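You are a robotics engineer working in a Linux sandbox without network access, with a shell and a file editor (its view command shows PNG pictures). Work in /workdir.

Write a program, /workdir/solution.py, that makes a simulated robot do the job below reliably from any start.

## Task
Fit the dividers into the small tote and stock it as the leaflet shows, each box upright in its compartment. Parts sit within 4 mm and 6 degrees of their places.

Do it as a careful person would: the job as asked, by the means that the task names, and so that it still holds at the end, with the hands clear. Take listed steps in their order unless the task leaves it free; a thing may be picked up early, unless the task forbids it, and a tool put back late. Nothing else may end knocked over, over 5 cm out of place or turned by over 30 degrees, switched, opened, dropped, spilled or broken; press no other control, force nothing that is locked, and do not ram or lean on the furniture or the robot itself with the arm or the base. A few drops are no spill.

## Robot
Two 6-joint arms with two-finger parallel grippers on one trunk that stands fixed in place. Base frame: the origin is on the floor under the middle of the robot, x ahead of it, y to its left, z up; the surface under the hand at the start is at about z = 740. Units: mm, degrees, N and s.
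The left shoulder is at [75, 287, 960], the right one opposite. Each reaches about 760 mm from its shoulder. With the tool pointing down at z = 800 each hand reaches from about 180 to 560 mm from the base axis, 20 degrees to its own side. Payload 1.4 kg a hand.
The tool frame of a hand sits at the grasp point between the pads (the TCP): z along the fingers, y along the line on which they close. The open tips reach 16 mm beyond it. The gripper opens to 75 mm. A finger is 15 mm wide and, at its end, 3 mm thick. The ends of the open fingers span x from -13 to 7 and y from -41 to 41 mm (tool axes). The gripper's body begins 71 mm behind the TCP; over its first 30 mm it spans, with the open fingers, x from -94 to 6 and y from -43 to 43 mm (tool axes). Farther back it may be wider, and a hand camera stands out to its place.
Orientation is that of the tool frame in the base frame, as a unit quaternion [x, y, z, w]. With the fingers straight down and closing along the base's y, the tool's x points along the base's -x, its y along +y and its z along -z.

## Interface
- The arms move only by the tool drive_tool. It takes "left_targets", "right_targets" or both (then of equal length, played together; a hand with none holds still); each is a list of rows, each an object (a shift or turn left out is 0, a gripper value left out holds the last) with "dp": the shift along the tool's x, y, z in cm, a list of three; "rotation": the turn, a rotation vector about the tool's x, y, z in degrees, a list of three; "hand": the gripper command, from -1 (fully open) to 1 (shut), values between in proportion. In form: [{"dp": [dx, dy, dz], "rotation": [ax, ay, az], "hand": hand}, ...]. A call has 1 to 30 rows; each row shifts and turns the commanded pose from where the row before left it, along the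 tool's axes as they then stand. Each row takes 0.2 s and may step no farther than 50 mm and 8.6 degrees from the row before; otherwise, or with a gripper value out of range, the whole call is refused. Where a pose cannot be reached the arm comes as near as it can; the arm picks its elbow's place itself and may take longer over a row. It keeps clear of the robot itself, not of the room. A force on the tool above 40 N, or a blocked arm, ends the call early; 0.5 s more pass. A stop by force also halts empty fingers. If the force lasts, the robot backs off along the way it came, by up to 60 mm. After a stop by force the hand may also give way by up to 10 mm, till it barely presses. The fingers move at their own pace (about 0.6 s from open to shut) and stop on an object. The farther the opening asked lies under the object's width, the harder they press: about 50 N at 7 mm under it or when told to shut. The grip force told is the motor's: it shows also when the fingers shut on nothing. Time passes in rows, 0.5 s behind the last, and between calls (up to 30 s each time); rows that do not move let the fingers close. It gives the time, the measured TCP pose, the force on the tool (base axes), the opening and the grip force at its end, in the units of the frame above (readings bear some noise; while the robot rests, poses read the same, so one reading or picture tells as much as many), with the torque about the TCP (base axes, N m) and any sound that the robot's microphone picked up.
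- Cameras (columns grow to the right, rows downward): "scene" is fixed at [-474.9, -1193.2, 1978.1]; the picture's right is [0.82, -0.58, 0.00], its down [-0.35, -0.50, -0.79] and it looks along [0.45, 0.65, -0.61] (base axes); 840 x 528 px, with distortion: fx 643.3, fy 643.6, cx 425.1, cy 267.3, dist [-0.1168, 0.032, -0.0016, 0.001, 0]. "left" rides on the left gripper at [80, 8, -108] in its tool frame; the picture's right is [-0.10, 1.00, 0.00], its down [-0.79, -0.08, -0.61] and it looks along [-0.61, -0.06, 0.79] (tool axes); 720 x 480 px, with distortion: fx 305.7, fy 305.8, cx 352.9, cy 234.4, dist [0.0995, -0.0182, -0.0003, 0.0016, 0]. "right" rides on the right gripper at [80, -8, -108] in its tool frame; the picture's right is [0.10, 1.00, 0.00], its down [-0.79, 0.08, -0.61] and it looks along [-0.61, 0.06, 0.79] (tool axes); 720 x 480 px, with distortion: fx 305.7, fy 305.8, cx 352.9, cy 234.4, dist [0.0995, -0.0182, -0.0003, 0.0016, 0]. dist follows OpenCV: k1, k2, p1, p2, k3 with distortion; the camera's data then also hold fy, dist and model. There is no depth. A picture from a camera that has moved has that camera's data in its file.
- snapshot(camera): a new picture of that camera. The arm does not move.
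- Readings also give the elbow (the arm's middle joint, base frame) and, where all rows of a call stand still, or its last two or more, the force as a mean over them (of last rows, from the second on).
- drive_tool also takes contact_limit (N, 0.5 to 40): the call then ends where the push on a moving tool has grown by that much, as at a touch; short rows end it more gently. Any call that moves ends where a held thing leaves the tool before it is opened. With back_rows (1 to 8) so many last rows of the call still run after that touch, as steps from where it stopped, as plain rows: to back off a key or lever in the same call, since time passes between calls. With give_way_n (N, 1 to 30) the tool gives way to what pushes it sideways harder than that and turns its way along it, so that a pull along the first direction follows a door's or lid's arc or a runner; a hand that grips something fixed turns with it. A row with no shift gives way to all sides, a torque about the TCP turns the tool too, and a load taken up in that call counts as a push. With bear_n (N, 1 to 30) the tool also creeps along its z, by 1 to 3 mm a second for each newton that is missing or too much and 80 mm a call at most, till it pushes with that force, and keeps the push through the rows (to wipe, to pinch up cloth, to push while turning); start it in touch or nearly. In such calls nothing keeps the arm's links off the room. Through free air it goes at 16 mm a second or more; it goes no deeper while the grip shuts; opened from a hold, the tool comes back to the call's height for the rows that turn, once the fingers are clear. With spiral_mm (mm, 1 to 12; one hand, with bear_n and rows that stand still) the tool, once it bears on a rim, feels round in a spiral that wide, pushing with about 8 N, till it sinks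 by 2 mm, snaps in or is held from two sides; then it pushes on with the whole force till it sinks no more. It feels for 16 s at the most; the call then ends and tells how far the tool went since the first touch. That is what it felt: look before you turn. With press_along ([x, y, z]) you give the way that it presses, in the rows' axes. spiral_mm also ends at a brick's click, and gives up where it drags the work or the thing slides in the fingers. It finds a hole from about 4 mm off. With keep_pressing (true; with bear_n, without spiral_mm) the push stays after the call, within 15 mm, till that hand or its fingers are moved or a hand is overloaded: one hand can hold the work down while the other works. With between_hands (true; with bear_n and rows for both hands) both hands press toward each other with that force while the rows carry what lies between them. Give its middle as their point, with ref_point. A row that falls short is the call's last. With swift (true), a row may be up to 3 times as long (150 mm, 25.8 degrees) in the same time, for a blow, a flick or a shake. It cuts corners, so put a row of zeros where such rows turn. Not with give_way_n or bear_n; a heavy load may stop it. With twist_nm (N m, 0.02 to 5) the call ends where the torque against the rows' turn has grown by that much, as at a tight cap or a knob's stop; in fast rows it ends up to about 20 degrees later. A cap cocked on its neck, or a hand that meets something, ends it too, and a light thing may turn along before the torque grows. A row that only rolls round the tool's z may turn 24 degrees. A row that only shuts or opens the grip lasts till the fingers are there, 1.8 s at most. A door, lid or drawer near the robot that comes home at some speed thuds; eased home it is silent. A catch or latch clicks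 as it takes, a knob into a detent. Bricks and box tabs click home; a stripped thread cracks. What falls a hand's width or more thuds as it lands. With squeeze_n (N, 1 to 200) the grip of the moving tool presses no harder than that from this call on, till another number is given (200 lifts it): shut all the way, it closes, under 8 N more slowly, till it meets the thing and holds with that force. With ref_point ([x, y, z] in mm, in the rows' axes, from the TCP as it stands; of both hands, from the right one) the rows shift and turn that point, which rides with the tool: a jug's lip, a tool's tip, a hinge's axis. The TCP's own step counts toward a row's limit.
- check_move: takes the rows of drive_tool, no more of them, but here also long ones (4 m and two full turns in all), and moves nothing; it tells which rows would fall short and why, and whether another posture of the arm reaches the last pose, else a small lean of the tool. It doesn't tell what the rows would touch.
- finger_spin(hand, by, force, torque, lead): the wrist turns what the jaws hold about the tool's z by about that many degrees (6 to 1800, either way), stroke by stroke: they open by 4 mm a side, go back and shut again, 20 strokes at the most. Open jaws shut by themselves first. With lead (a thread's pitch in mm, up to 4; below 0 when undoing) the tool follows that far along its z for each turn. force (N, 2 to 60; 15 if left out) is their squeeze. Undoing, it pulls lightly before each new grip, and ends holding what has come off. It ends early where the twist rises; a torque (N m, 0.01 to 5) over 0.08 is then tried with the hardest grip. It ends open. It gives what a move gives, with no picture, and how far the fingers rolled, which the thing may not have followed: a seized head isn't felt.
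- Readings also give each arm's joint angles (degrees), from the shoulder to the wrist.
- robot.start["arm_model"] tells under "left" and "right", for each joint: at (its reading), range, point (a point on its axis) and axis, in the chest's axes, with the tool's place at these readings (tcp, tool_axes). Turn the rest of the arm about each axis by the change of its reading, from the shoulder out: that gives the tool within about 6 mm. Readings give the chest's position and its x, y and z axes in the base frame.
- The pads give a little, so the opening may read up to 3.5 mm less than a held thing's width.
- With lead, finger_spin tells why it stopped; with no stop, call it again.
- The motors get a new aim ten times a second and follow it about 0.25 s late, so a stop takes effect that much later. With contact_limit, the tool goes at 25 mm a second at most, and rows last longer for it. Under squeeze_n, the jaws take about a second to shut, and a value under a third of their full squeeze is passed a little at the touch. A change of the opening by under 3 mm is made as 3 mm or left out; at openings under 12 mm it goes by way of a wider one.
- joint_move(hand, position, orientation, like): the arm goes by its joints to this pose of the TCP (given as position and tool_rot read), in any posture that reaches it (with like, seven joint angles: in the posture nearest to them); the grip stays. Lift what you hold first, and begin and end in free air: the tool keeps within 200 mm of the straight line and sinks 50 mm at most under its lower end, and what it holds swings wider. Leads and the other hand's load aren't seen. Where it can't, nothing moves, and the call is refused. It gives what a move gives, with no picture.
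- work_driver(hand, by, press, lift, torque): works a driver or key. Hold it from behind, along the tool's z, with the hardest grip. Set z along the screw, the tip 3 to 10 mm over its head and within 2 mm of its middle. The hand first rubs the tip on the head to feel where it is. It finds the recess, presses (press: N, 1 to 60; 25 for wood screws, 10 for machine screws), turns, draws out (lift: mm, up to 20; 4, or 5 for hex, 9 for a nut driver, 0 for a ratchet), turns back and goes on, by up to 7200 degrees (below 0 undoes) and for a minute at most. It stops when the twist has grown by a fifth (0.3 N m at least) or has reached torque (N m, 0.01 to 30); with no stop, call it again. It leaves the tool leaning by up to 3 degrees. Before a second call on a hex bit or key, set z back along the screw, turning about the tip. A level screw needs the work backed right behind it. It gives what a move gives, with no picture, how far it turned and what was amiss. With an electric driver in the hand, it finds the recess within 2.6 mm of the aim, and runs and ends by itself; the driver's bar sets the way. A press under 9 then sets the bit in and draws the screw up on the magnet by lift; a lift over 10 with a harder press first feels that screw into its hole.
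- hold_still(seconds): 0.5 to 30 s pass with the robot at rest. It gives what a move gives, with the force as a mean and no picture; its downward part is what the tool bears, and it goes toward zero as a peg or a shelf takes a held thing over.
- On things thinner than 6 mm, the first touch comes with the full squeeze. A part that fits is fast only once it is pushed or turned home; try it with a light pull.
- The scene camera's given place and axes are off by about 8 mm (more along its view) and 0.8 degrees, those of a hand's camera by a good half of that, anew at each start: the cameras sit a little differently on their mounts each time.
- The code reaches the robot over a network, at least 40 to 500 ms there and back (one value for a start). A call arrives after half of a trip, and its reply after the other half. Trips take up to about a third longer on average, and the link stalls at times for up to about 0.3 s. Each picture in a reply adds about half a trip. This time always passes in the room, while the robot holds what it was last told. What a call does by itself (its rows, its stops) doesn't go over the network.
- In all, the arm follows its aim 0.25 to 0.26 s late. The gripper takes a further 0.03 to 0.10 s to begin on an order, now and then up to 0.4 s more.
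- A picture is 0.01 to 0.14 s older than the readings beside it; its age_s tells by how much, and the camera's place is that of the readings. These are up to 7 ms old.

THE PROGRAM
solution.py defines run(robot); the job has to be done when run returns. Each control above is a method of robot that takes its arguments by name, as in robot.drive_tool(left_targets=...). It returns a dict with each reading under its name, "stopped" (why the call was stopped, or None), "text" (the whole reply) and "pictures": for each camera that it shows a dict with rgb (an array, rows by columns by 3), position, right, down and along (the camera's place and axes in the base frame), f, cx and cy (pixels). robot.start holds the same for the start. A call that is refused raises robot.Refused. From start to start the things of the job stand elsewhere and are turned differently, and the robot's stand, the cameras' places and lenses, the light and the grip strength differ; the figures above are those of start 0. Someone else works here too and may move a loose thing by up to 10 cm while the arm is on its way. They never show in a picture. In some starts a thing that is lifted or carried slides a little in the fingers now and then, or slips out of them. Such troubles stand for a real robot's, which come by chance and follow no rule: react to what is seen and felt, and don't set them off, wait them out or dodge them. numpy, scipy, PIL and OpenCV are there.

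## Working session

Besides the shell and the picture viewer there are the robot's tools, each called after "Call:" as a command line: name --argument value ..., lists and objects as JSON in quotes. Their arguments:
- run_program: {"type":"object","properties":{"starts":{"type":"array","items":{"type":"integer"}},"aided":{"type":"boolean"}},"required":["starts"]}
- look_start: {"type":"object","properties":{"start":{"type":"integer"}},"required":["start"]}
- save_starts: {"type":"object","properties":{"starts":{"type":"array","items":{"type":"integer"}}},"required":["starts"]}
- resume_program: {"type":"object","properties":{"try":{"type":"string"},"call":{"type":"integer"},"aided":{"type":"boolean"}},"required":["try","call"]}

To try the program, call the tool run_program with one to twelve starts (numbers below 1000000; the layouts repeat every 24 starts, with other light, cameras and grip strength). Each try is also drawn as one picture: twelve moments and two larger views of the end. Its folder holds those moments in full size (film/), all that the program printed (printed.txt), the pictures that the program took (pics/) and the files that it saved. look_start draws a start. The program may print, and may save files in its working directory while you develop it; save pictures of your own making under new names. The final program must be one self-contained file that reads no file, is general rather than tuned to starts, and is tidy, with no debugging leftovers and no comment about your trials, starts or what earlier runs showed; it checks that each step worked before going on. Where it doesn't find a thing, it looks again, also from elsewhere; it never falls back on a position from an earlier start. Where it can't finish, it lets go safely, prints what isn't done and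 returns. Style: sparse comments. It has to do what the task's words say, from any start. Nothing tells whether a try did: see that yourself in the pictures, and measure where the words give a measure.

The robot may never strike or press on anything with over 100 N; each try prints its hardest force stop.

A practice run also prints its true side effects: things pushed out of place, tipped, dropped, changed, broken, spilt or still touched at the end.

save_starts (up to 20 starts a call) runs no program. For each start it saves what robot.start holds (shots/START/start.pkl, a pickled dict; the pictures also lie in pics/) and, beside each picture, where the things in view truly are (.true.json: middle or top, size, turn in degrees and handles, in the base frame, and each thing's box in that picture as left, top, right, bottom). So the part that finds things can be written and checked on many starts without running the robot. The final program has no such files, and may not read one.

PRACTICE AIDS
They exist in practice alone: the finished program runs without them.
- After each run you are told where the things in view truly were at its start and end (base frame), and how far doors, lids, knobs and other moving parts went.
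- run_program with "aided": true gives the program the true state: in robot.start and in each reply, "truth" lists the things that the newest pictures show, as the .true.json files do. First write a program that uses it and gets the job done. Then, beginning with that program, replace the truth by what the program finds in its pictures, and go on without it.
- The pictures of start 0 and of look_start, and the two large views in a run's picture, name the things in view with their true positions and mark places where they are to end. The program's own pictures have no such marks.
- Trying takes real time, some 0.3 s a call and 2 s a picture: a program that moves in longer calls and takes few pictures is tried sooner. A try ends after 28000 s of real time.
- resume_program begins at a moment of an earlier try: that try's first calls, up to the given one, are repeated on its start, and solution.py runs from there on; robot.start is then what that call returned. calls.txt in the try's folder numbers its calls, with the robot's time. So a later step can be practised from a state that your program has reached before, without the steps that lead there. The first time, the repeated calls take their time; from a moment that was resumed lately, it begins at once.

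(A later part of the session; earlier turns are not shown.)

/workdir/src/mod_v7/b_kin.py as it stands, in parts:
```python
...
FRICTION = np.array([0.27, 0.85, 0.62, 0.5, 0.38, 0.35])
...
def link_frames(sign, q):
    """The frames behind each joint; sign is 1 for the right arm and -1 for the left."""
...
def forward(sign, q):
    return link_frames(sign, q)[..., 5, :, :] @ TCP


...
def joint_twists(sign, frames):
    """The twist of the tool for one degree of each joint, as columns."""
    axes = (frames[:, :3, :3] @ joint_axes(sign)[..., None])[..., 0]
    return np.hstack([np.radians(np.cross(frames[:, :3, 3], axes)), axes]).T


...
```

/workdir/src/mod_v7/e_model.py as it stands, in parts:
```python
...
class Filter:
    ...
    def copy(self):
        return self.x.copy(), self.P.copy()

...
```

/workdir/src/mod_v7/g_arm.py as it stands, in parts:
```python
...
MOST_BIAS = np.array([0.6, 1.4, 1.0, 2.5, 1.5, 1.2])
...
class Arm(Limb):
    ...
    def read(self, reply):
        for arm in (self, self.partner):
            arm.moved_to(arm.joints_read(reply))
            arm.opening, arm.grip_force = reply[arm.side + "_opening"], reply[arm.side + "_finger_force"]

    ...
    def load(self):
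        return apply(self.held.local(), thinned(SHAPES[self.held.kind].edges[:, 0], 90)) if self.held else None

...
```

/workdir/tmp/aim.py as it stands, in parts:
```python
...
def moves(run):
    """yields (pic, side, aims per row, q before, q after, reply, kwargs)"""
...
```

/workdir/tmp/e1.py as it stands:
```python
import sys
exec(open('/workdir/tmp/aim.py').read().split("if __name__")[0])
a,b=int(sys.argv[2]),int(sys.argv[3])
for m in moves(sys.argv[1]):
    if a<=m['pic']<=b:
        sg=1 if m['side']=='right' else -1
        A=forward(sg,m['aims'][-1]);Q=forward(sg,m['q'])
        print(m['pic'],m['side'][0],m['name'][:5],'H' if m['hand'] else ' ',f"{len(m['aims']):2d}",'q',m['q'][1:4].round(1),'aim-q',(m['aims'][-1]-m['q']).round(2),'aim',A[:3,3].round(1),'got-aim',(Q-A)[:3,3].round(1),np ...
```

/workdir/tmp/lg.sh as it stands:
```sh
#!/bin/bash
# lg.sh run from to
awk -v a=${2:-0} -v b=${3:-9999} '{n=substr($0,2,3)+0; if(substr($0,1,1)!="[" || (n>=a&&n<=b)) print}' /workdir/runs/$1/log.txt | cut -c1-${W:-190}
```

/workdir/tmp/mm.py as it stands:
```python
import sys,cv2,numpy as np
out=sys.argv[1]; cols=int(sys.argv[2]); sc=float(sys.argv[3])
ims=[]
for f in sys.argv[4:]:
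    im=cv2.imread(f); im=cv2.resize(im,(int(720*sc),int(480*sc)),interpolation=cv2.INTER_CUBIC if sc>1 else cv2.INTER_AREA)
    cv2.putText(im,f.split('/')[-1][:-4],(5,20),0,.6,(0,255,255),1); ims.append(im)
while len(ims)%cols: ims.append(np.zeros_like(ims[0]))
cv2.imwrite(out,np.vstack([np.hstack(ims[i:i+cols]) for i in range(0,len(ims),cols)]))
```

```bash
cd /workdir && cat > tmp/e2.py <<'EOF'
import sys,pickle,os
exec(open('/workdir/tmp/aim.py').read().split("if __name__")[0])
if not os.path.exists('/workdir/tmp/e2.pkl'):
    M={r:moves(r) for r in ('019_start98','019_start104','019_start108','019_start115')}
    pickle.dump(M,open('/workdir/tmp/e2.pkl','wb'))
M=pickle.load(open('/workdir/tmp/e2.pkl','rb'))
G=[]
for r,ms in M.items():
    cur={'left':[], 'right':[]}
    for i,m in enumerate(ms):
        s=m['side'];sg=1 if s=='right' else -1;a=m['aims']
        dith=m['name']=='drive_tool' and not m['hand'] and len(a)>=3 and abs(a[-1]-a[-2]+0*a[-3])[1]<0.8 and (a[-1]-a[-2])[1]*(a[-2]-a[-3])[1]<0 and abs(abs((a[-1]-a[-2])[1])-0.595)<0.1
        if m['name']=='joint_move' or m['hand'] or m['stop'] or abs(m['q']-m['q0']).max()>25:
            if cur[s]: G.append(cur[s])
            cur[s]=[]
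        if dith and np.isfinite(a[-1]).all():
            A=forward(sg,a[-1]);Q=forward(sg,m['q'])
            cur[s].append(dict(e=np.r_[(Q-A)[:3,3],Rotation.from_matrix(Q[:3,:3]@A[:3,:3].T).as_rotvec(degrees=True)],q=m['q'],dq=m['q']-a[-1],sg=sg,open=m['open'],ff=m['ff'],z=Q[2,3],pic=m['pic'],run=r))
print(len(G))
def J(sg,q):
    f=link_frames(sg,q);t=joint_twists(sg,f);p=forward(sg,q)[:3,3]
    t=t.copy();t[:3]+=np.radians(np.cross(t[3:].T,p)).T;return t
def cart(gains):
    def f(g):
        b=np.zeros(6);out=[]
        for k,d in enumerate(g):
            out.append(d['e']-b);b=b+gains[min(k,len(gains)-1)]*(d['e']-b)
        return out
    return f
def old(g):
    b=np.zeros(6);out=[]
    for d in g:
        miss=-d['dq']-b;out.append(-J(d['sg'],d['q'])@miss);miss=np.clip(miss,-2.5*FRICTION,2.5*FRICTION)
        b=np.clip(b+0.9*miss-0.5*np.clip(miss,-.4*FRICTION,.4*FRICTION),-MOST_BIAS,MOST_BIAS)
    return out
for kind,sel,n in (('open',lambda g:g[0]['ff']<2,6),('box',lambda g:g[0]['ff']>2 and g[0]['open']>30,5),('div',lambda g:g[0]['ff']>2 and g[0]['open']<30,5)):
  for lo,hi in ((0,45),(45,65),(65,200)):
    gs=[g[:n] for g in G if sel(g) and lo<=g[0]['q'][2]<hi]
    if not gs: continue
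    print(kind,lo,hi,len(gs),'first',np.mean([g[0]['e'] for g in gs],0).round(2),np.std([g[0]['e'] for g in gs],0).round(2))
    for name,f in (('old',old),('none',cart([0])),('.9',cart([.9])),('.6',cart([.6])),('.8.45.33',cart([.8,.45,.33])),('.9.6.5',cart([.9,.6,.5])),('.7.4.3.25',cart([.7,.4,.3,.25]))):
        E=np.array([e for g in gs for e in f(g)[1:]])
        if len(E): print(f'    {name:10s}',len(E),np.sqrt((E**2).mean(0)).round(2))
EOF
OMP_NUM_THREADS=1 python tmp/e2.py
```

```text
199
open 0 45 6 first [-1.18 -0.01 -3.22  0.01  0.35 -0.09] [0.7  0.72 1.43 0.06 0.17 0.11]
    old        9 [0.72 0.59 2.37 0.09 0.16 0.1 ]
    none       9 [1.6  0.5  3.62 0.1  0.41 0.1 ]
    .9         9 [0.73 0.67 3.02 0.1  0.17 0.13]
    .6         9 [0.85 0.62 2.71 0.09 0.2  0.11]
    .8.45.33   9 [0.72 0.65 2.62 0.09 0.17 0.13]
    .9.6.5     9 [0.69 0.68 2.72 0.09 0.16 0.13]
    .7.4.3.25  9 [0.78 0.63 2.61 0.09 0.18 0.12]
open 45 65 30 first [-0.75  0.07 -2.52  0.01  0.26 -0.01] [1.23 0.76 1.8  0.15 0.23 0.12]
    old        44 [0.96 0.92 1.9  0.16 0.19 0.13]
    none       44 [1.22 1.17 2.7  0.19 0.23 0.15]
    .9         44 [1.08 1.08 2.19 0.2  0.23 0.14]
    .6         44 [0.89 0.99 1.91 0.17 0.18 0.13]
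    .8.45.33   44 [0.94 0.99 2.08 0.18 0.21 0.12]
    .9.6.5     44 [1.01 1.02 2.18 0.18 0.22 0.13]
    .7.4.3.25  44 [0.89 0.98 2.   0.17 0.19 0.12]
open 65 200 60 first [-0.65  0.04 -1.2   0.01  0.15  0.02] [0.67 0.62 1.04 0.15 0.16 0.14]
    old        71 [0.85 0.65 1.08 0.1  0.17 0.14]
    none       71 [1.06 0.71 1.54 0.14 0.22 0.15]
    .9         71 [0.86 0.67 1.14 0.11 0.18 0.15]
    .6         71 [0.81 0.63 1.05 0.1  0.16 0.14]
    .8.45.33   71 [0.79 0.62 1.06 0.1  0.17 0.14]
    .9.6.5     71 [0.81 0.64 1.1  0.1  0.17 0.15]
    .7.4.3.25  71 [0.79 0.62 1.05 0.1  0.16 0.14]
box 0 45 2 first [-1.99 -0.93 -7.16 -0.5   0.81  0.15] [0.67 0.31 0.02 0.01 0.12 0.05]
    old        8 [1.12 0.59 2.98 0.22 0.3  0.09]
    none       8 [2.16 1.1  5.96 0.41 0.65 0.18]
    .9         8 [1.38 0.79 3.96 0.29 0.38 0.1 ]
    .6         8 [1.19 0.69 3.24 0.24 0.31 0.09]
    .8.45.33   8 [1.04 0.62 2.97 0.22 0.28 0.08]
    .9.6.5     8 [1.12 0.65 3.29 0.25 0.32 0.08]
    .7.4.3.25  8 [1.05 0.62 2.9  0.22 0.27 0.08]
box 45 65 30 first [-1.75 -0.54 -5.25 -0.19  0.64  0.02] [1.32 1.62 3.44 0.51 0.38 0.15]
    old        118 [1.13 1.05 3.05 0.31 0.37 0.12]
    none       118 [2.6  1.94 7.36 0.72 0.91 0.16]
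    .9         118 [1.03 1.03 2.68 0.26 0.32 0.13]
    .6         118 [1.16 1.07 3.19 0.32 0.39 0.12]
    .8.45.33   118 [1.21 1.15 3.33 0.35 0.41 0.12]
    .9.6.5     118 [1.11 1.09 3.   0.31 0.36 0.12]
    .7.4.3.25  118 [1.28 1.18 3.53 0.37 0.43 0.12]
box 65 200 40 first [-3.04 -0.58 -5.7  -0.23  0.95  0.05] [1.94 1.69 3.64 0.57 0.63 0.18]
    old        154 [1.51 0.94 2.89 0.29 0.46 0.12]
    none       154 [4.58 2.43 9.05 0.89 1.5  0.2 ]
    .9         154 [1.05 0.78 1.87 0.19 0.29 0.13]
    .6         154 [1.49 0.92 2.86 0.29 0.46 0.12]
    .8.45.33   154 [1.34 0.89 2.65 0.28 0.42 0.12]
    .9.6.5     154 [1.11 0.79 2.11 0.22 0.33 0.12]
    .7.4.3.25  154 [1.55 0.99 3.1  0.33 0.5  0.12]
div 0 45 14 first [-1.37  1.33 -5.31  0.48  0.58  0.08] [1.96 1.64 6.55 0.6  0.62 0.18]
    old        52 [1.2  0.9  4.59 0.22 0.46 0.11]
    none       52 [1.71 1.57 6.18 0.48 0.71 0.18]
    .9         52 [1.16 0.9  4.89 0.21 0.45 0.11]
    .6         52 [1.09 0.86 4.45 0.22 0.42 0.1 ]
    .8.45.33   52 [1.07 0.83 4.34 0.21 0.41 0.1 ]
    .9.6.5     52 [1.07 0.82 4.43 0.2  0.41 0.1 ]
    .7.4.3.25  52 [1.09 0.85 4.33 0.22 0.42 0.1 ]
div 45 65 15 first [-1.23  0.82 -4.4   0.31  0.45  0.08] [0.83 0.81 2.81 0.23 0.21 0.18]
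    old        60 [0.97 0.79 2.4  0.18 0.27 0.12]
    none       60 [1.65 1.31 4.7  0.39 0.53 0.19]
    .9         60 [0.91 0.82 2.43 0.18 0.24 0.13]
    .6         60 [0.89 0.78 2.3  0.17 0.25 0.12]
    .8.45.33   60 [0.85 0.77 2.33 0.17 0.24 0.11]
    .9.6.5     60 [0.84 0.78 2.32 0.17 0.23 0.11]
    .7.4.3.25  60 [0.87 0.78 2.35 0.17 0.25 0.11]
div 65 200 2 first [ 2.86  0.5  -0.5  -0.02 -0.62  0.28] [5.   0.32 2.03 0.11 1.06 0.01]
    old        5 [2.01 0.49 0.97 0.06 0.41 0.24]
    none       5 [4.62 0.37 2.45 0.06 0.99 0.3 ]
    .9         5 [1.2  0.35 0.74 0.08 0.23 0.19]
    .6         5 [2.25 0.38 0.77 0.06 0.46 0.23]
    .8.45.33   5 [1.53 0.53 0.66 0.07 0.31 0.23]
    .9.6.5     5 [1.19 0.47 0.66 0.07 0.23 0.21]
    .7.4.3.25  5 [1.88 0.52 0.73 0.06 0.39 0.24]
```

```bash
cd /workdir && W=150 bash tmp/lg.sh 019_start115 216 234 | grep -vE "see|review" ; OMP_NUM_THREADS=1 python tmp/e1.py 019_start115 220 234 | cut -c1-150; echo; W=150 bash tmp/lg.sh 019_start108 184 199 | grep -vE "see|review" ; OMP_NUM_THREADS=1 python tmp/e1.py 019_start108 188 199 | cut -c1-150
```

```text
[216]         new blue [195. -99. 788.] 0.71 0.6 53.0 True
[216]         new blue [195. -99. 788.] 0.72 0.6 54.0 True
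[216]         new blue [195. -99. 788.] 0.72 0.6 55.0 True
[216]         new blue [195. -99. 788.] 0.7 0.6 53.0 True
[216]         new blue [195. -99. 788.] 0.7 0.55 55.0 True
[216]         new blue [195. -99. 788.] 0.71 0.55 56.0 True
[216]         new blue [195. -99. 788.] 0.72 0.65 53.0 True
[216]         new blue [195. -99. 788.] 0.7 0.65 55.0 True
[216]         new blue [195. -99. 788.] 0.72 0.6 54.0 True
[216]         new blue [195. -99. 788.] 0.74 0.6 54.0 True
[216]         new blue [195. -99. 788.] 0.72 0.55 54.0 True
[216]         top blue 0 0
[216] MOVE blue left 8.72 [   0.      0.     42.15  116.4  -116.4    20.53] [195.29 -99.03 788.     0.     0.   -89.36] [566.63 182.53 792.27] False
[219]         top blue 0 0
[220]         locate 0.4 [np.False_, np.True_]
[220]         locate 1.2 [np.True_]
[221]         locate 0.4 [np.False_, np.False_]
[221]         locate 1.2 [np.False_, np.False_]
[221] steer 0.4 [ 0.9   0.58  1.   -0.25 -0.2  -0.01]
[221] grip 50.6
[222]         top blue 0 0
[222] hold 50.6 [   1.43    0.84   39.12   -0.08 -156.7     0.63] False
[223]         top blue 37 5
[223]         top blue 0 0
[223] hold 50.6 [   1.35    0.71   40.35    0.3  -156.53    0.57] False
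[224]         top blue 42 5
[224]         top blue 0 0
[224] steer 0.77 [ 0.07 -1.55 -0.61  0.09  0.18 -0.26]
[225]         top blue 0 0
[225] steer 3.54 [10.92 -0.84 -4.91  0.62  1.24  0.75]
[225] RETRY the blue box does not go down to its place
[226]         top blue 0 0
[226] hold 50.6 [   2.27    0.79   41.34    0.46 -157.06    0.58] False
[227]         top blue 0 0
[227] hold 50.6 [   2.24    0.88   41.54    0.51 -157.3     0.65] False
[228]         top blue 0 0
[228] steer 0.68 [ 0.07 -1.34 -0.99  0.18 -0.1  -0.19]
[229]         top blue 0 0
[229] steer 3.15 [10.05 -1.62 -5.14  0.76  1.15  0.53]
[229] RETRY the blue box does not go down to its place
[230]         top blue 0 0
[230] hold 50.6 [   2.43    0.98   42.18    0.46 -157.09    0.65] False
[231]         top blue 0 0
[231] hold 50.6 [   2.4     1.04   42.35    0.43 -157.01    0.67] False
[232]         top blue 0 0
[232] steer 0.89 [-0.79 -1.76 -1.3   0.3   0.13 -0.32]
[233]         top blue 0 0
[233] steer 2.49 [ 8.16 -1.15 -4.29  0.46  0.7   0.29]
[234]         top blue 0 0
[234] steer 3.0 [ 8.59 -0.56 -3.55  0.34  1.42  0.29]
[234] RETRY the blue box does not go down to its place
[234] MISHAP the blue box does not go down to its place
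220 l drive   23 q [52.5 70.3 65.5] aim-q [ 0.08  0.22 -0.22 -0.05  0.02  0.03] aim [ 183.1 -107.3  820.2] got-aim [0.1 0.8 0.9] [-0.  2.  1.] 1423.1
221 l drive H  2 q [52.5 70.2 65.5] aim-q [-0.03  0.23 -0.11 -0.04  0.04 -0.03] aim [ 183.1 -107.3  820.2] got-aim [-0.4  0.   1.3] [0. 1. 0.] 1428.1
221 l drive    7 q [49.2 52.9 86.3] aim-q [-0.01 -0.29  0.27 -0.01 -0.    0.16] aim [ 184.1 -109.4  923.9] got-aim [ 0.3 -0.6 -1.1] [-4.  5. -1.] 1430
222 l drive   26 q [58.2 32.7 84.5] aim-q [-0.11  0.38 -0.22  0.22 -0.74  0.5 ] aim [568.3 171.9 945.1] got-aim [-0.1  0.7  1. ] [-7. -0. -2.] 1437.2
223 l drive   24 q [56.4 46.1 73.6] aim-q [-0.   -0.46  0.19 -0.15 -0.12  0.09] aim [568.7 173.4 908.1] got-aim [-0.3  0.3 -3.3] [ 2.  1. -1.] 1443.7
223 l drive   21 q [56.2 45.5 73.9] aim-q [-0.14 -0.63  0.9  -0.46 -0.21 -0.04] aim [568.6 173.3 910.6] got-aim [ 0.7 -0.8 -1.7] [-4. -0. -2.] 1448.6
224 l drive   26 q [54.8 52.4 67.5] aim-q [ 0.08  0.77 -0.07  0.22  1.3  -0.02] aim [567.1 172.1 884.1] got-aim [ 1.4 -2.3  8.9] [-7. -0.  1.] 1456.0
224 l drive   21 q [55.5 51.4 68. ] aim-q [-0.03  0.98  0.37  0.16  1.98 -0.22] aim [566.6 173.5 877.6] got-aim [ 2.9 -5.  14. ] [2. 0. 2.] 1460.9
224 l drive   21 q [55.6 51.2 68.1] aim-q [-0.17  1.18  0.63  0.04  2.27 -0.03] aim [565.7 175.6 873.4] got-aim [ 3.3 -7.  17.3] [-6. -1.  2.] 1465.9
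225 l drive    4 q [58.1 37.  81.4] aim-q [-0.14  0.76 -0.75  0.29  0.34 -0.08] aim [568.4 171.7 925.7] got-aim [-1.1 -2.   3.7] [-4. -0. -1.] 1468.8
226 l drive    1 q [58.6 31.2 85.7] aim-q [-0.27  0.04  0.68 -0.47 -0.18 -0.04] aim [568.4 173.6 947.7] got-aim [-0.4 -2.   3. ] [-2.  0. -1.] 1470.7
226 l joint    1 q [58.7 30.9 85.9] aim-q [-0.26 -0.09  0.99 -0.62 -0.16 -0.03] aim [568.4 173.6 947.7] got-aim [-0.2 -2.   3.3] [-2.  0.  0.] 1471.7
227 l drive   24 q [55.9 46.8 73.6] aim-q [ 0.07  0.34 -0.39  0.17 -0.01  0.24] aim [567.2 177.1 902.1] got-aim [-0.5  0.6  1.1] [2. 0. 0.] 1478.1
227 l drive   21 q [56.3 46.3 74.2] aim-q [ 0.04 -0.17 -0.32 -0.29 -0.16  0.07] aim [568.3 174.9 906.2] got-aim [-2.3  0.9 -3.4] [-8.  0. -2.] 1483.0
227 l drive   21 q [55.7 45.9 74. ] aim-q [ 0.01  0.03  0.03 -0.31 -0.05  0.05] aim [569.5 174.2 910.1] got-aim [-1.   0.2  0.1] [ 0. -0. -1.] 1488.1
228 l drive   26 q [55.2 51.4 68. ] aim-q [-0.02  0.53  0.31 -0.15  1.17  0.01] aim [569.  173.  884.8] got-aim [ 1.  -3.   8.2] [ 6. -0.  4.] 1495.0
228 l drive   21 q [54.9 52.2 67.4] aim-q [-0.14  1.08 -0.22  0.5   1.71 -0.13] aim [567.6 175.2 879.9] got-aim [ 1.7 -5.4 11.6] [-6. -2.  1.] 1500.1
228 l drive   21 q [55.2 51.7 67.8] aim-q [-0.19  1.29  0.09  0.65  2.4  -0.15] aim [566.  177.7 874.8] got-aim [ 3.6 -7.5 16.2] [ 3. -1.  4.] 1505.0
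229 l drive    4 q [57.  38.7 80.5] aim-q [ 0.01  1.55 -2.4   1.31  0.66  0.07] aim [568.5 173.7 927.3] got-aim [-1.8 -1.4  3.7] [-9. -0. -2.] 1508.0
230 l drive    1 q [57.4 34.4 84.1] aim-q [-0.26  1.04 -2.28  1.13  0.05 -0.17] aim [568.3 174.7 948.4] got-aim [-2.2 -2.3 -1.2] [-3. -0. -2.] 1510.1
231 l drive   24 q [55.9 46.5 74.3] aim-q [-0.06  0.13 -0.22 -0.25 -0.13  0.04] aim [567.  177.4 904.3] got-aim [-1.7 -0.2 -0.2] [-6. -0. -2.] 1516.6
231 l drive   21 q [56.1 46.8 73.5] aim-q [ 0.04 -0.27 -0.55  0.2  -0.13  0.2 ] aim [568.5 175.5 907.9] got-aim [-1.5  0.7 -5.1] [-5. -1. -2.] 1521.7
231 l drive   21 q [55.6 46.  73.9] aim-q [ 0.04 -0.11 -0.09 -0.07 -0.12 -0.03] aim [569.2 174.9 912.6] got-aim [-0.5  0.6 -1.7] [-2.  1. -1.] 1526.6
232 l drive   26 q [55.2 51.6 68.1] aim-q [-0.04  0.45 -0.15  0.18  1.1  -0.11] aim [568.6 172.6 886.9] got-aim [ 0.4 -2.9  5.3] [-1. -0.  1.] 1533.6
232 l drive   21 q [55.2 51.5 68.2] aim-q [-0.16  0.72 -0.04  0.14  1.49 -0.04] aim [568.  174.8 882.9] got-aim [ 0.6 -5.   8.8] [-3.  0.  0.] 1538.5
232 l drive   21 q [55.4 51.  68.6] aim-q [-0.19  0.77  0.52 -0.23  1.83 -0.17] aim [567.5 177.1 879. ] got-aim [ 1.5 -6.1 12.4] [ 3. -0.  3.] 1543.5
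233 l drive   21 q [55.1 52.1 67.7] aim-q [-0.33  1.37 -0.27  0.56  2.69 -0.27] aim [567.  180.3 875. ] got-aim [ 1.7 -9.4 15.7] [-1. -2.  2.] 1549.8
233 l drive   21 q [55.4 51.5 68.3] aim-q [-0.37  1.5  -0.06  0.43  2.79 -0.29] aim [566.2 181.4 872.4] got-aim [  2.2 -10.   17.9] [-3. -1.  2.] 1554
234 l drive    4 q [57.8 37.  81.7] aim-q [-0.26  1.47 -1.94  1.15  0.21 -0.09] aim [568.3 176.4 927.2] got-aim [-1.3 -2.8  4.3] [-6.  0. -2.] 1557.9

[184] SEATED [-0.3   0.29 -0.76 -0.3   0.57 -0.93]
[184] MOVE red right 5.39 [  0.     0.    39.99   0.   150.     0.  ] [ 328.98 -561.81  786.03   -0.03   -0.    -63.08] [ 605.09 -194.48  790.03] Fals
[187] steer 0.53 [ 0.65 -0.95 -0.84 -0.1  -0.15 -0.  ]
[187] grip 51.1
[188] hold 51.1 [ -1.69  -0.08  40.19  -0.1  149.36   0.09] False
[189] hold 51.1 [ -0.71  -0.01  36.92  -0.11 152.16  -0.08] False
[190] steer 1.5 [ 2.91  1.66  0.94  0.15  1.06 -0.22]
[191] steer 0.53 [ 1.39 -0.85  1.07  0.18  0.14  0.07]
[192] steer 3.12 [ 5.92  0.01 10.98 -0.02  0.59  0.15]
[192] RETRY the red box does not go down to its place
[193] hold 51.1 [ -0.22   0.04  49.97  -0.12 151.78  -0.13] False
[194] hold 51.1 [ -0.2    0.03  49.97  -0.05 151.79  -0.16] False
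[195] steer 0.66 [-0.63 -1.2   1.07 -0.08 -0.12  0.24]
[196] steer 0.48 [-0.42  0.2  -1.94 -0.03  0.1   0.02]
[197] steer 1.19 [ 1.42 -0.65 -0.39  0.04  0.01 -0.13]
[198] steer 1.29 [ 1.2  -1.54 -0.4  -0.    0.14  0.14]
[199] steer 1.78 [ 0.14 -2.29 -0.05  0.13 -0.08  0.15]
[199] down [-1.18 -1.1  -0.5  -0.14  0.17  0.02]
188 r drive   20 q [47.3 47.8 50.5] aim-q [ 0.19  1.38 -1.85  0.67 -1.03 -0.12] aim [ 616.8 -198.8  950.6] got-aim [-2.3 -5.2  3. ] [-8. -1. -3.] 1132
189 r drive   25 q [51.3 50.4 47.5] aim-q [ 0.02  0.72 -1.14  0.43 -0.56  0.33] aim [ 616.  -197.2  904.4] got-aim [-1.6 -2.4  0.7] [6. 0. 3.] 1138.2
189 r drive   21 q [52.1 49.  48.3] aim-q [-0.11  0.15 -0.56 -0.17 -0.67  0.22] aim [ 617.8 -196.1  906.4] got-aim [-2.4 -1.5 -2.1] [-6. -0. -2.] 1143
190 r drive   21 q [51.5 50.5 46.9] aim-q [ 0.05 -0.11 -0.43 -0.39 -0.55  0.25] aim [ 619.  -197.4  907.5] got-aim [-2.9 -2.8 -4.2] [-2.  0. -0.] 1148
190 r drive   21 q [51.1 50.9 46.3] aim-q [ 0.02  0.03 -0.71 -0.02 -0.65  0.24] aim [ 619.6 -197.   909.5] got-aim [-2.3 -2.7 -4.1] [ 0. -0. -1.] 1153
191 r drive   25 q [51.2 56.3 40.7] aim-q [-0.02  0.02 -0.59 -0.03 -0.69  0.11] aim [ 619.9 -196.6  885.3] got-aim [-2.2 -2.3 -3.4] [-6. -1. -2.] 1160
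192 r drive    5 q [53.1 36.6 58.5] aim-q [-0.03  1.52 -3.09  1.48 -0.54  0.22] aim [ 618.3 -196.8  953.4] got-aim [-2.4 -1.9 -1.2] [-9. -2. -3.] 1162
193 r drive    1 q [53.6 33.8 60.6] aim-q [-0.    2.15 -3.46  1.72 -0.28 -0.06] aim [ 617.6 -198.6  957.2] got-aim [-2.2 -1.2  3.2] [-7. -2. -4.] 1164
193 r joint    1 q [55.7 30.2 62.7] aim-q [-0.1   0.08  0.2  -0.29 -0.24 -0.07] aim [ 617.6 -198.6  957.2] got-aim [-0.7  0.2  1.5] [-7. -2. -3.] 1165
194 r drive   24 q [52.  46.4 50.4] aim-q [-0.01 -0.01 -0.54 -0.3  -0.02 -0.01] aim [ 620.1 -197.4  922. ] got-aim [-3.1 -0.5 -3.8] [-6. -2. -3.] 1171
194 r drive   21 q [52.3 46.8 49.9] aim-q [-0.12 -0.39 -1.02  0.11 -0.08 -0.07] aim [ 620.6 -198.3  922.5] got-aim [-3.6  0.4 -9.6] [-2. -0. -2.] 1176
194 r drive   21 q [52.2 45.8 50.3] aim-q [ 0.09 -0.47 -0.47 -0.12  0.1  -0.01] aim [ 621.6 -198.7  926.7] got-aim [-2.3 -1.  -7.6] [-5. -1. -3.] 1181
195 r drive   26 q [51.6 52.1 44.9] aim-q [ 0.05 -0.53  0.17 -0.69  0.04 -0.03] aim [ 620.3 -198.4  901.6] got-aim [-2.5 -0.8 -5.1] [-2. -0. -0.] 1187
196 r drive   25 q [52.9 60.3 35.1] aim-q [-0.2  -0.66  0.21 -0.24 -0.07 -0.07] aim [ 620.6 -198.9  856.2] got-aim [-1.5  1.6 -5.5] [3. 2. 0.] 1193.9
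196 r drive   21 q [52.8 60.6 35.4] aim-q [ 0.03 -0.7   0.01 -0.41  0.13  0.04] aim [ 620.  -200.4  856.4] got-aim [-2.8 -0.5 -7.3] [ 0. -0. -2.] 1198
196 r drive   21 q [52.5 60.8 35.3] aim-q [ 0.08 -0.42 -0.28 -0.34  0.08  0.14] aim [ 620.2 -199.7  857.3] got-aim [-3.3 -1.3 -6.2] [-0.  0. -1.] 1203
197 r drive   21 q [52.5 60.6 35.6] aim-q [ 0.15 -0.35 -0.31 -0.37  0.15  0.04] aim [ 620.5 -200.1  857.2] got-aim [-3.3 -1.6 -5.8] [ 0.  1. -0.] 1209
198 r drive   21 q [52.7 60.6 35.5] aim-q [ 0.14 -0.55 -0.39 -0.28  0.13 -0.09] aim [ 620.6 -199.4  857.9] got-aim [-3.7 -1.6 -8. ] [-6. -1. -3.] 1214
198 r drive   21 q [52.6 60.4 35.5] aim-q [ 0.16 -0.49 -0.25 -0.23  0.04  0.04] aim [ 620.9 -199.2  858.7] got-aim [-2.7 -2.  -6.6] [5. 1. 0.] 1219.8
199 r drive   21 q [52.7 61.4 34.7] aim-q [ 0.18 -0.34 -0.38 -0.52  0.02  0.13] aim [ 620.2 -197.5  852.4] got-aim [-4.1 -2.6 -6.3] [-0.  0. -1.] 1225
199 r drive H  2 q [52.7 61.4 34.7] aim-q [ 0.18 -0.34 -0.38 -0.52  0.02  0.13] aim [ 620.2 -197.5  852.4] got-aim [-4.1 -2.6 -6.3] [-2. -0. -1.] 1226
199 r drive    4 q [52.1 57.5 39.6] aim-q [ 0.03 -1.1  -0.64  0.55 -0.02 -0.02] aim [ 617.6 -199.6  880.9] got-aim [ -2.1  -0.7 -13.4] [-1. -0. -2.] 1
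199 r drive    3 q [51.6 50.3 46.9] aim-q [ 0.14  0.2  -0.52  0.82  0.05  0.07] aim [ 615.7 -200.   903.5] got-aim [ 1.6 -1.   0. ] [-3. -1. -1.] 1229
```

```bash
cd /workdir && W=150 bash tmp/lg.sh 019_start104 294 300 | grep -vE "see|review" ; OMP_NUM_THREADS=1 python tmp/e1.py 019_start104 296 300 | cut -c1-150; echo; W=150 bash tmp/lg.sh 019_start104 340 369 | grep -vE "see|review" ; OMP_NUM_THREADS=1 python tmp/e1.py 019_start104 344 359 | cut -c1-150
```

```text
[294] CORRECT purple 9.93 [ 2.75 -1.75 -0.48  0.14 -0.    0.46]
[297] steer 0.38 [-0.37  0.68  0.12 -0.18  0.09 -0.08]
[297] grip 50.6
[298] steer 4.27 [-3.16  1.   -8.03  0.03 -0.64  0.28]
[299] steer 3.94 [-6.34 -1.74 -4.29  0.08 -1.12 -0.52]
[300] steer 4.41 [-6.95 -1.42 -3.95  0.14 -0.95 -0.22]
[300] MISHAP the purple box does not go down to its place
296 l drive   23 q [53.5 63.4 35.8] aim-q [-0.04 -0.04 -0.51  0.19 -0.07 -0.15] aim [571.   76.1 831.8] got-aim [-1.7  0.5 -2.9] [-3.  3. -1.] 1988.2
297 l drive H  2 q [53.5 63.  35.9] aim-q [-0.02  0.02 -0.05  0.14 -0.03 -0.14] aim [571.   76.1 831.8] got-aim [ 0.3 -0.4  0.1] [ 3. -2. -0.] 1992.3
297 l drive   22 q [52.5 64.2 36.2] aim-q [ 0.06 -0.23 -0.25 -0.08  0.17  0.13] aim [568.4  77.  837.7] got-aim [-1.8  1.1 -3.7] [2. 0. 0.] 1997.5
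298 l drive   21 q [53.8 62.2 36.4] aim-q [0.05 0.19 0.15 0.25 0.1  0.29] aim [570.2  76.8 828.7] got-aim [ 2.  -0.5  2.9] [-2.  0.  0.] 2005.0
298 l drive   21 q [53.7 62.7 36.3] aim-q [-0.07  0.51  0.02  0.48 -0.36 -0.12] aim [568.3  77.6 825.8] got-aim [ 3.  -1.2  5.6] [-1.  1.  1.] 2010.0
299 l drive   21 q [53.8 62.4 36.4] aim-q [-0.14  0.74  0.19  0.7  -0.57  0.04] aim [566.3  77.9 821.9] got-aim [ 5.1 -2.   9.1] [-3.  2.  3.] 2017.4
299 l drive   21 q [53.9 62.2 36.6] aim-q [-0.06  0.9   0.47  0.71 -0.7   0.06] aim [564.6  78.7 818.9] got-aim [ 7.2 -1.8 12.1] [-3.  1.  2.] 2022.3
300 l drive    7 q [54.1 41.2 58.9] aim-q [-0.    0.88 -0.83  0.74 -0.15  0.01] aim [568.9  78.1 915.1] got-aim [0.9 0.  4.6] [-6.  2. -3.] 2026.9

[340] hold 51.8 [-13.51   0.01  31.29   0.17 114.95   0.14] False
[341] hold 51.8 [-13.72  -0.01  31.29   0.21 114.66   0.15] False
[342] steer 2.34 [ 8.   -0.73 -1.13 -0.01  0.97 -0.35]
[343] steer 2.34 [ 7.68 -1.78 -0.55  0.15  1.11 -0.44]
[344] steer 2.09 [ 6.43 -2.11  0.38  0.26  1.01 -0.42]
[345] steer 1.83 [ 4.07 -0.58 -1.96 -0.03  0.82 -0.4 ]
[346] steer 1.2 [ 2.95 -1.03 -1.91  0.04  0.68 -0.09]
[347] steer 0.8 [ 2.68 -0.63 -0.84  0.05  0.67 -0.34]
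[348] steer 2.99 [ 3.99 -1.63 -1.87  0.08  0.74 -0.24]
[349] steer 3.39 [ 4.53 -1.08 -2.04  0.15  0.72 -0.38]
[350] steer 3.02 [ 4.75 -1.02 -1.39  0.16  0.83 -0.37]
[350] RETRY the green box does not go down to its place
[351] hold 51.8 [-13.58  -0.06  31.03   0.3  114.53   0.05] False
[352] hold 51.8 [-13.62  -0.08  31.01   0.31 114.51   0.04] False
[353] steer 2.4 [ 7.85 -0.18 -0.52  0.05  1.14 -0.28]
[354] steer 1.48 [ 4.86 -0.54 -0.86 -0.14  0.74 -0.54]
[355] steer 0.91 [ 2.99 -0.01 -0.31 -0.03  0.52 -0.19]
[356] steer 0.48 [ 1.67 -0.7  -0.63  0.03  0.26 -0.03]
[357] steer 3.21 [ 3.52  0.33 -2.   -0.04  0.54 -0.26]
[358] steer 2.43 [ 3.34 -0.83 -1.4  -0.14  0.52 -0.35]
[359] steer 2.56 [ 3.95 -0.9  -1.24  0.    0.65 -0.32]
[359] RETRY the green box does not go down to its place
[360] hold 51.8 [-13.24  -0.06  31.02   0.39 113.95  -0.04] False
[361] hold 51.8 [-13.6   -0.07  30.95   0.4  113.54  -0.04] False
[362] steer 2.42 [ 8.01 -1.62 -1.13 -0.01  1.51 -0.44]
[363] steer 1.9 [ 6.29 -1.06 -0.8  -0.05  0.94 -0.38]
[364] steer 1.47 [ 4.32 -1.11 -1.37  0.03  0.65 -0.42]
[365] steer 1.53 [ 4.5  -0.17 -1.17  0.02  0.65 -0.26]
[366] steer 0.64 [ 2.   -0.55 -0.81 -0.16  0.4  -0.11]
[367] steer 1.43 [ 2.55 -1.23 -0.77  0.33  0.4  -0.11]
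[368] steer 1.12 [ 1.81 -0.61 -0.52 -0.02  0.39 -0.06]
[369] steer 1.96 [ 3.64 -1.43 -0.8   0.01  0.71 -0.33]
[369] down [ 2.04  0.03  1.02  0.08 -0.53 -0.34]
344 r drive   21 q [ 29.1 113.6 -24.4] aim-q [ 0.   -1.25 -0.54 -3.24  0.59 -0.12] aim [514.   -4.9 910.9] got-aim [ -9.8  -6.  -25.8] [-1.  0. -3.] 2
344 r drive   21 q [ 28.8 113.6 -24.2] aim-q [-0.06 -1.02 -0.55 -3.44  0.57 -0.11] aim [514.1  -4.7 911.8] got-aim [-10.3  -5.7 -24.4] [-1. -0. -3.] 2
345 r drive   25 q [ 32.4 114.9 -29.3] aim-q [-0.18 -0.93 -0.48 -3.37  0.45 -0.26] aim [514.6  -4.8 886.3] got-aim [-10.7  -4.8 -22.7] [-0. -1. -1.] 2
346 r drive   21 q [ 32.7 114.5 -29.3] aim-q [-0.07 -1.12 -0.17 -3.39  0.37 -0.11] aim [514.9  -4.9 885.9] got-aim [ -9.   -5.2 -22.5] [ 1.  1. -3.] 2
347 r drive   25 q [ 39.6 116.  -37.4] aim-q [-0.11 -0.96 -0.44 -3.52  0.37 -0.24] aim [515.2  -5.  842.1] got-aim [-11.2  -6.3 -22.9] [-1. -0. -3.] 2
347 r drive   21 q [ 39.4 116.3 -37.7] aim-q [-0.09 -0.79 -0.7  -3.16  0.2  -0.28] aim [514.8  -4.7 841.5] got-aim [-11.1  -7.1 -21.8] [ 1. -1. -3.] 2
347 r drive   21 q [ 39.5 116.1 -37.5] aim-q [-0.07 -0.73 -0.66 -3.33  0.37 -0.28] aim [515.2  -3.9 841.6] got-aim [-11.2  -6.8 -21.6] [-1.  0. -2.] 2
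348 r drive   21 q [ 39.6 116.  -37.5] aim-q [-0.06 -0.86 -0.66 -3.38  0.48 -0.15] aim [515.2  -3.3 841.8] got-aim [-11.5  -7.  -23. ] [-0. -0. -3.] 2
348 r drive   21 q [ 39.6 116.  -37.6] aim-q [-0.16 -0.83 -0.7  -3.26  0.21 -0.21] aim [515.3  -3.3 842. ] got-aim [-11.7  -6.8 -22.5] [-1. -2. -2.] 2
349 r drive   21 q [ 39.6 116.1 -37.6] aim-q [-0.07 -0.81 -0.81 -3.24  0.47 -0.2 ] aim [515.5  -3.2 842. ] got-aim [-11.9  -7.2 -23. ] [-1. -1. -3.] 2
349 r drive   21 q [ 39.7 115.9 -37.4] aim-q [-0.18 -0.87 -0.64 -3.45  0.23 -0.23] aim [515.7  -3.1 842.3] got-aim [-11.9  -6.7 -23.1] [-1. -1. -2.] 2
350 r drive    8 q [ 23.9 111.1 -16.2] aim-q [-0.15 -1.58 -1.45 -2.57  0.23 -0.23] aim [512.9  -6.3 954.7] got-aim [-11.5  -6.7 -32.8] [-1. -1. -4.] 2
351 r drive    1 q [ 24.1 111.1 -14.8] aim-q [-0.12 -0.02 -0.75 -2.24  0.07  0.14] aim [506.   -9.4 928.7] got-aim [ -8.   -5.  -12.5] [-0.  0. -2.] 2
351 r joint    1 q [ 24.1 111.1 -14.8] aim-q [-0.02 -0.05 -0.74 -2.23  0.11  0.16] aim [506.   -9.4 928.7] got-aim [ -7.4  -5.7 -12.7] [-1. -2. -1.] 2
352 r drive   23 q [ 29.2 113.8 -24.1] aim-q [-0.1  -0.57 -0.57 -2.16  0.34 -0.23] aim [510.4  -7.  899. ] got-aim [ -7.9  -3.9 -16. ] [ 0. -0. -2.] 2
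352 r drive   21 q [ 29.3 113.9 -24.9] aim-q [ 0.07 -0.78 -0.8  -2.07  0.51 -0.11] aim [512.   -5.9 902.2] got-aim [ -8.1  -5.5 -19.3] [ 0. -0. -2.] 2
352 r drive   21 q [ 29.5 113.6 -24.6] aim-q [-0.04 -1.04 -0.68 -2.42  0.31 -0.29] aim [512.7  -4.9 904.9] got-aim [ -8.8  -5.4 -21.9] [-3. -2. -1.] 2
353 r drive   21 q [ 29.4 113.7 -24.7] aim-q [ 0.09 -1.18 -0.72 -3.06  0.54 -0.09] aim [514.3  -4.8 909.1] got-aim [ -9.7  -7.  -25.7] [-2. -1. -2.] 2
353 r drive   21 q [ 29.2 113.7 -24.9] aim-q [-0.   -1.13 -0.71 -3.08  0.6   0.03] aim [514.7  -4.1 911.4] got-aim [-10.   -6.2 -25.3] [ 0. -0. -2.] 2
354 r drive   21 q [ 29.2 113.4 -24.8] aim-q [ 0.03 -1.21 -0.48 -3.09  0.5  -0.1 ] aim [515.2  -4.4 912.1] got-aim [ -9.   -5.9 -24.5] [ 1.  2. -2.] 2
355 r drive   25 q [ 32.6 115.  -29.7] aim-q [ 0.07 -1.06 -0.68 -3.15  0.47 -0.02] aim [515.4  -4.3 886.9] got-aim [-10.   -7.4 -24.6] [ 2.  1. -2.] 2
355 r drive   21 q [ 32.6 115.1 -30. ] aim-q [-0.08 -1.02 -0.85 -2.82  0.39 -0.08] aim [515.1  -3.9 886.7] got-aim [-10.7  -6.4 -24.1] [-2. -2. -2.] 2
355 r drive   21 q [ 32.7 114.8 -30. ] aim-q [-0.08 -1.08 -0.57 -2.81  0.36 -0.03] aim [515.6  -4.  886.9] got-aim [ -9.5  -5.6 -22.9] [-2. -3. -2.] 2
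356 r drive   25 q [ 39.9 115.7 -37.6] aim-q [-0.07 -1.24 -0.51 -3.28  0.27 -0.2 ] aim [515.7  -1.8 844.1] got-aim [-11.1  -7.2 -25.1] [ 0.  1. -3.] 2
356 r drive   21 q [ 39.7 115.9 -37.7] aim-q [-0.08 -1.09 -0.56 -3.24  0.3  -0.11] aim [515.2  -2.1 843.8] got-aim [-11.1  -7.  -24. ] [-0.  0. -2.] 2
356 r drive   21 q [ 39.7 115.9 -37.9] aim-q [-0.21 -1.05 -0.61 -3.01  0.18 -0.17] aim [515.2  -2.2 843.5] got-aim [-11.4  -6.1 -23.1] [-1.  0. -1.] 2
357 r drive   21 q [ 39.7 115.9 -37.7] aim-q [-0.13 -1.02 -0.64 -3.25  0.36 -0.13] aim [516.2  -2.8 844. ] got-aim [-11.7  -6.6 -23.9] [ 1. -0. -3.] 2
357 r drive   21 q [ 39.7 116.  -38. ] aim-q [-0.12 -1.   -0.74 -2.92  0.49  0.  ] aim [516.2  -2.8 843.8] got-aim [-11.5  -6.4 -23.3] [-0.  0. -2.] 2
358 r drive   21 q [ 39.7 116.  -37.8] aim-q [-0.12 -0.97 -0.81 -3.15  0.38 -0.03] aim [516.3  -2.6 844. ] got-aim [-12.1  -7.2 -24.1] [-2. -1. -2.] 2
358 r drive   21 q [ 39.7 115.9 -37.8] aim-q [-0.07 -0.98 -0.8  -3.18  0.37  0.  ] aim [516.5  -2.4 844.1] got-aim [-11.9  -7.6 -24.3] [-2. -2. -4.] 2
359 r drive    8 q [ 24.2 111.  -16.9] aim-q [-0.13 -1.82 -1.31 -2.4   0.28 -0.02] aim [514.   -6.3 956.2] got-aim [-10.6  -6.1 -33.6] [-2. -1. -7.] 2
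```

```bash
cd /workdir && python tmp/mm.py tmp/a.png 3 0.75 runs/019_start115/v216.jpg runs/019_start115/v220.jpg runs/019_start115/v223.jpg runs/019_start115/v224.jpg runs/019_start115/v225.jpg runs/019_start115/v234.jpg; W=170 bash tmp/lg.sh 019_start115 209 225 | grep -v "new blue"
```

```text
[209]   see l 0.7 tot0.90 lon0.91 sho1.00 sho0.97 pin0.89 red0.95 lea1.00 red0.79 blu0.98
[209]         top red 15 0
[209]         top blue 32 0
[209] SET [ 2.03 -0.47 -0.38  0.02  0.    0.69]
[209] MOVE blue left 2.25 [  0.     0.    41.99   0.   150.     0.  ] [221.25 -99.16 788.     0.     0.    -0.92] [566.56 182.47 792.27] False
[210]   see l 1.1 blu0.12 pur1.00 ora0.78 tot0.91 lon0.96 sho1.00 sho0.94 lon0.96 gre0.78 red0.88 ora0.85 lea1.00 red0.91
[210]         review blue 0.12 0.08 66 0.12 0.08 [0. 0. 0. 0. 0. 0.] False False
[210]         review blue 0.12 0.08 66 0.12 0.08 [0. 0. 0. 0. 0. 0.] False False
[210]         top red 15 0
[211]   see l 1.1 pur1.00 ora0.78 tot0.90 lon0.94 sho1.00 sho0.94 lon1.00 gre0.76 red0.89 ora0.88 lea1.00 red0.96
[211]         review blue 0.12 0.08 66 0.12 0.08 [0. 0. 0. 0. 0. 0.] False False
[211]         review blue 0.12 0.08 66 0.12 0.08 [0. 0. 0. 0. 0. 0.] False False
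[211]         forget blue [221. -99. 788.] 0.12
[211]         top red 15 0
[212]   see l 1.7 pur0.95 ora0.78 tot0.88 lon0.96 sho1.00 sho0.94 lon0.97 gre0.79 red0.90 ora0.88 lea1.00 red0.96
[212]         top red 15 0
[212] MISHAP the blue box is not where it was
[213]   see l 1.4 pur1.00 ora0.81 pur0.57 ora0.83
[214]   see r 1.6 ora1.00 tot0.67 sho1.00 lon0.90
[215]   see r 2.0 pur0.98 ora0.96 tot0.76 lon1.00 sho0.74 sho0.89 lon1.00 gre1.00 ora0.98 lea1.00 red0.93 blu1.00
[215]         top red 15 0
[215]         top blue 0 5
[216]   see r 3.4 pur1.00 ora0.62 tot1.00 ora0.88 blu1.00
[216]         review orange 0.62 0.62 28 0.62 0.62 [-0. -0.  0. -0.  0. -0.] False False
[216]         review orange 0.62 0.62 28 0.62 0.62 [-0. -0.  0. -0.  0. -0.] False False
[216]         review blue 0.19 0.1 117 0.19 0.1 [ 0. -0. -0.  0. -0.  0.] False False
[216]         review blue 0.19 0.1 117 0.19 0.1 [ 0. -0. -0.  0. -0.  0.] False False
[216]         top blue 0 0
[216] MOVE blue left 8.72 [   0.      0.     42.15  116.4  -116.4    20.53] [195.29 -99.03 788.     0.     0.   -89.36] [566.63 182.53 792.27] False
[217]   see l 0.9 pur1.00 ora1.00 sho1.00 blu0.21 tot1.00
[217]         review blue 0.21 0.0 59 0.21 0.0 [-0.  0.  0.  0.  0.  0.] False False
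[217]         review blue 0.21 0.0 59 0.21 0.0 [-0.  0.  0.  0.  0.  0.] False False
[218]   see l 0.9 pur0.94 ora1.00 sho1.00 blu0.20 tot1.00
[218]         review blue 0.2 0.05 59 0.2 0.05 [-0.  0.  0.  0.  0.  0.] False False
[218]         review blue 0.2 0.05 59 0.2 0.05 [-0.  0.  0.  0.  0.  0.] False False
[219]   see l 1.3 pur0.89 ora0.54 blu0.80
[219]         review orange 0.54 0.5 26 0.54 0.5 [-0. -0.  0. -0.  0. -0.] False False
[219]         review orange 0.54 0.5 26 0.54 0.5 [-0. -0.  0. -0.  0. -0.] False False
[219]         top blue 0 0
[220]   see l 2.0 blu0.14 ora0.59
[220]         locate 0.4 [np.False_, np.True_]
[220]         locate 1.2 [np.True_]
[220]         review blue 0.14 0.0 63 0.14 0.0 [ 0. -0. -0.  0.  0.  0.] False False
[220]         review blue 0.14 0.0 63 0.14 0.0 [ 0. -0. -0.  0.  0.  0.] False False
[220]         review orange 0.59 0.4 39 0.59 0.4 [-0. -0.  0. -0.  0. -0.] False False
[220]         review orange 0.59 0.4 39 0.59 0.4 [-0. -0.  0. -0.  0. -0.] False False
[221]   see l 2.2 blu0.11 ora0.56
[221]         locate 0.4 [np.False_, np.False_]
[221]         locate 1.2 [np.False_, np.False_]
[221]         review blue 0.11 0.0 69 0.11 0.0 [ 0. -0. -0.  0.  0.  0.] False False
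[221]         review blue 0.11 0.0 69 0.11 0.0 [ 0. -0. -0.  0.  0.  0.] False False
[221]         review orange 0.56 0.47 50 0.56 0.47 [-0. -0.  0. -0.  0. -0.] False False
[221]         review orange 0.56 0.47 50 0.56 0.47 [-0. -0.  0. -0.  0. -0.] False False
[221] steer 0.4 [ 0.9   0.58  1.   -0.25 -0.2  -0.01]
[221] grip 50.6
[222]   see l 0.5 gre0.57 pur0.93 tot0.95 lon0.77 blu*0.88 ora1.00
[222]         top blue 0 0
[222] hold 50.6 [   1.43    0.84   39.12   -0.08 -156.7     0.63] False
[223]   see l 0.6 tot0.87 lon0.97 sho0.81 sho0.84 lon0.99 pin0.91 lea1.00 blu0.89 blu*0.93
[223]         top blue 37 5
[223]         top blue 0 0
[223] hold 50.6 [   1.35    0.71   40.35    0.3  -156.53    0.57] False
[224]   see l 1.0 tot0.87 lon0.88 sho0.61 sho0.93 lon0.98 lea1.00 blu0.96 blu*0.92
[224]         review short 0.61 0.58 36 0.71 0.66 [ 0.7 -0.9  0.3 -0.5 -0.   0.1] False False
[224]         top blue 42 5
[224]         top blue 0 0
[224] steer 0.77 [ 0.07 -1.55 -0.61  0.09  0.18 -0.26]
[225]   see l 0.9 tot0.86 lon0.92 sho0.71 sho0.91 lon0.99 lea1.00 blu0.90 blu*0.88
[225]         top blue 0 0
[225] steer 3.54 [10.92 -0.84 -4.91  0.62  1.24  0.75]
[225] RETRY the blue box does not go down to its place
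```

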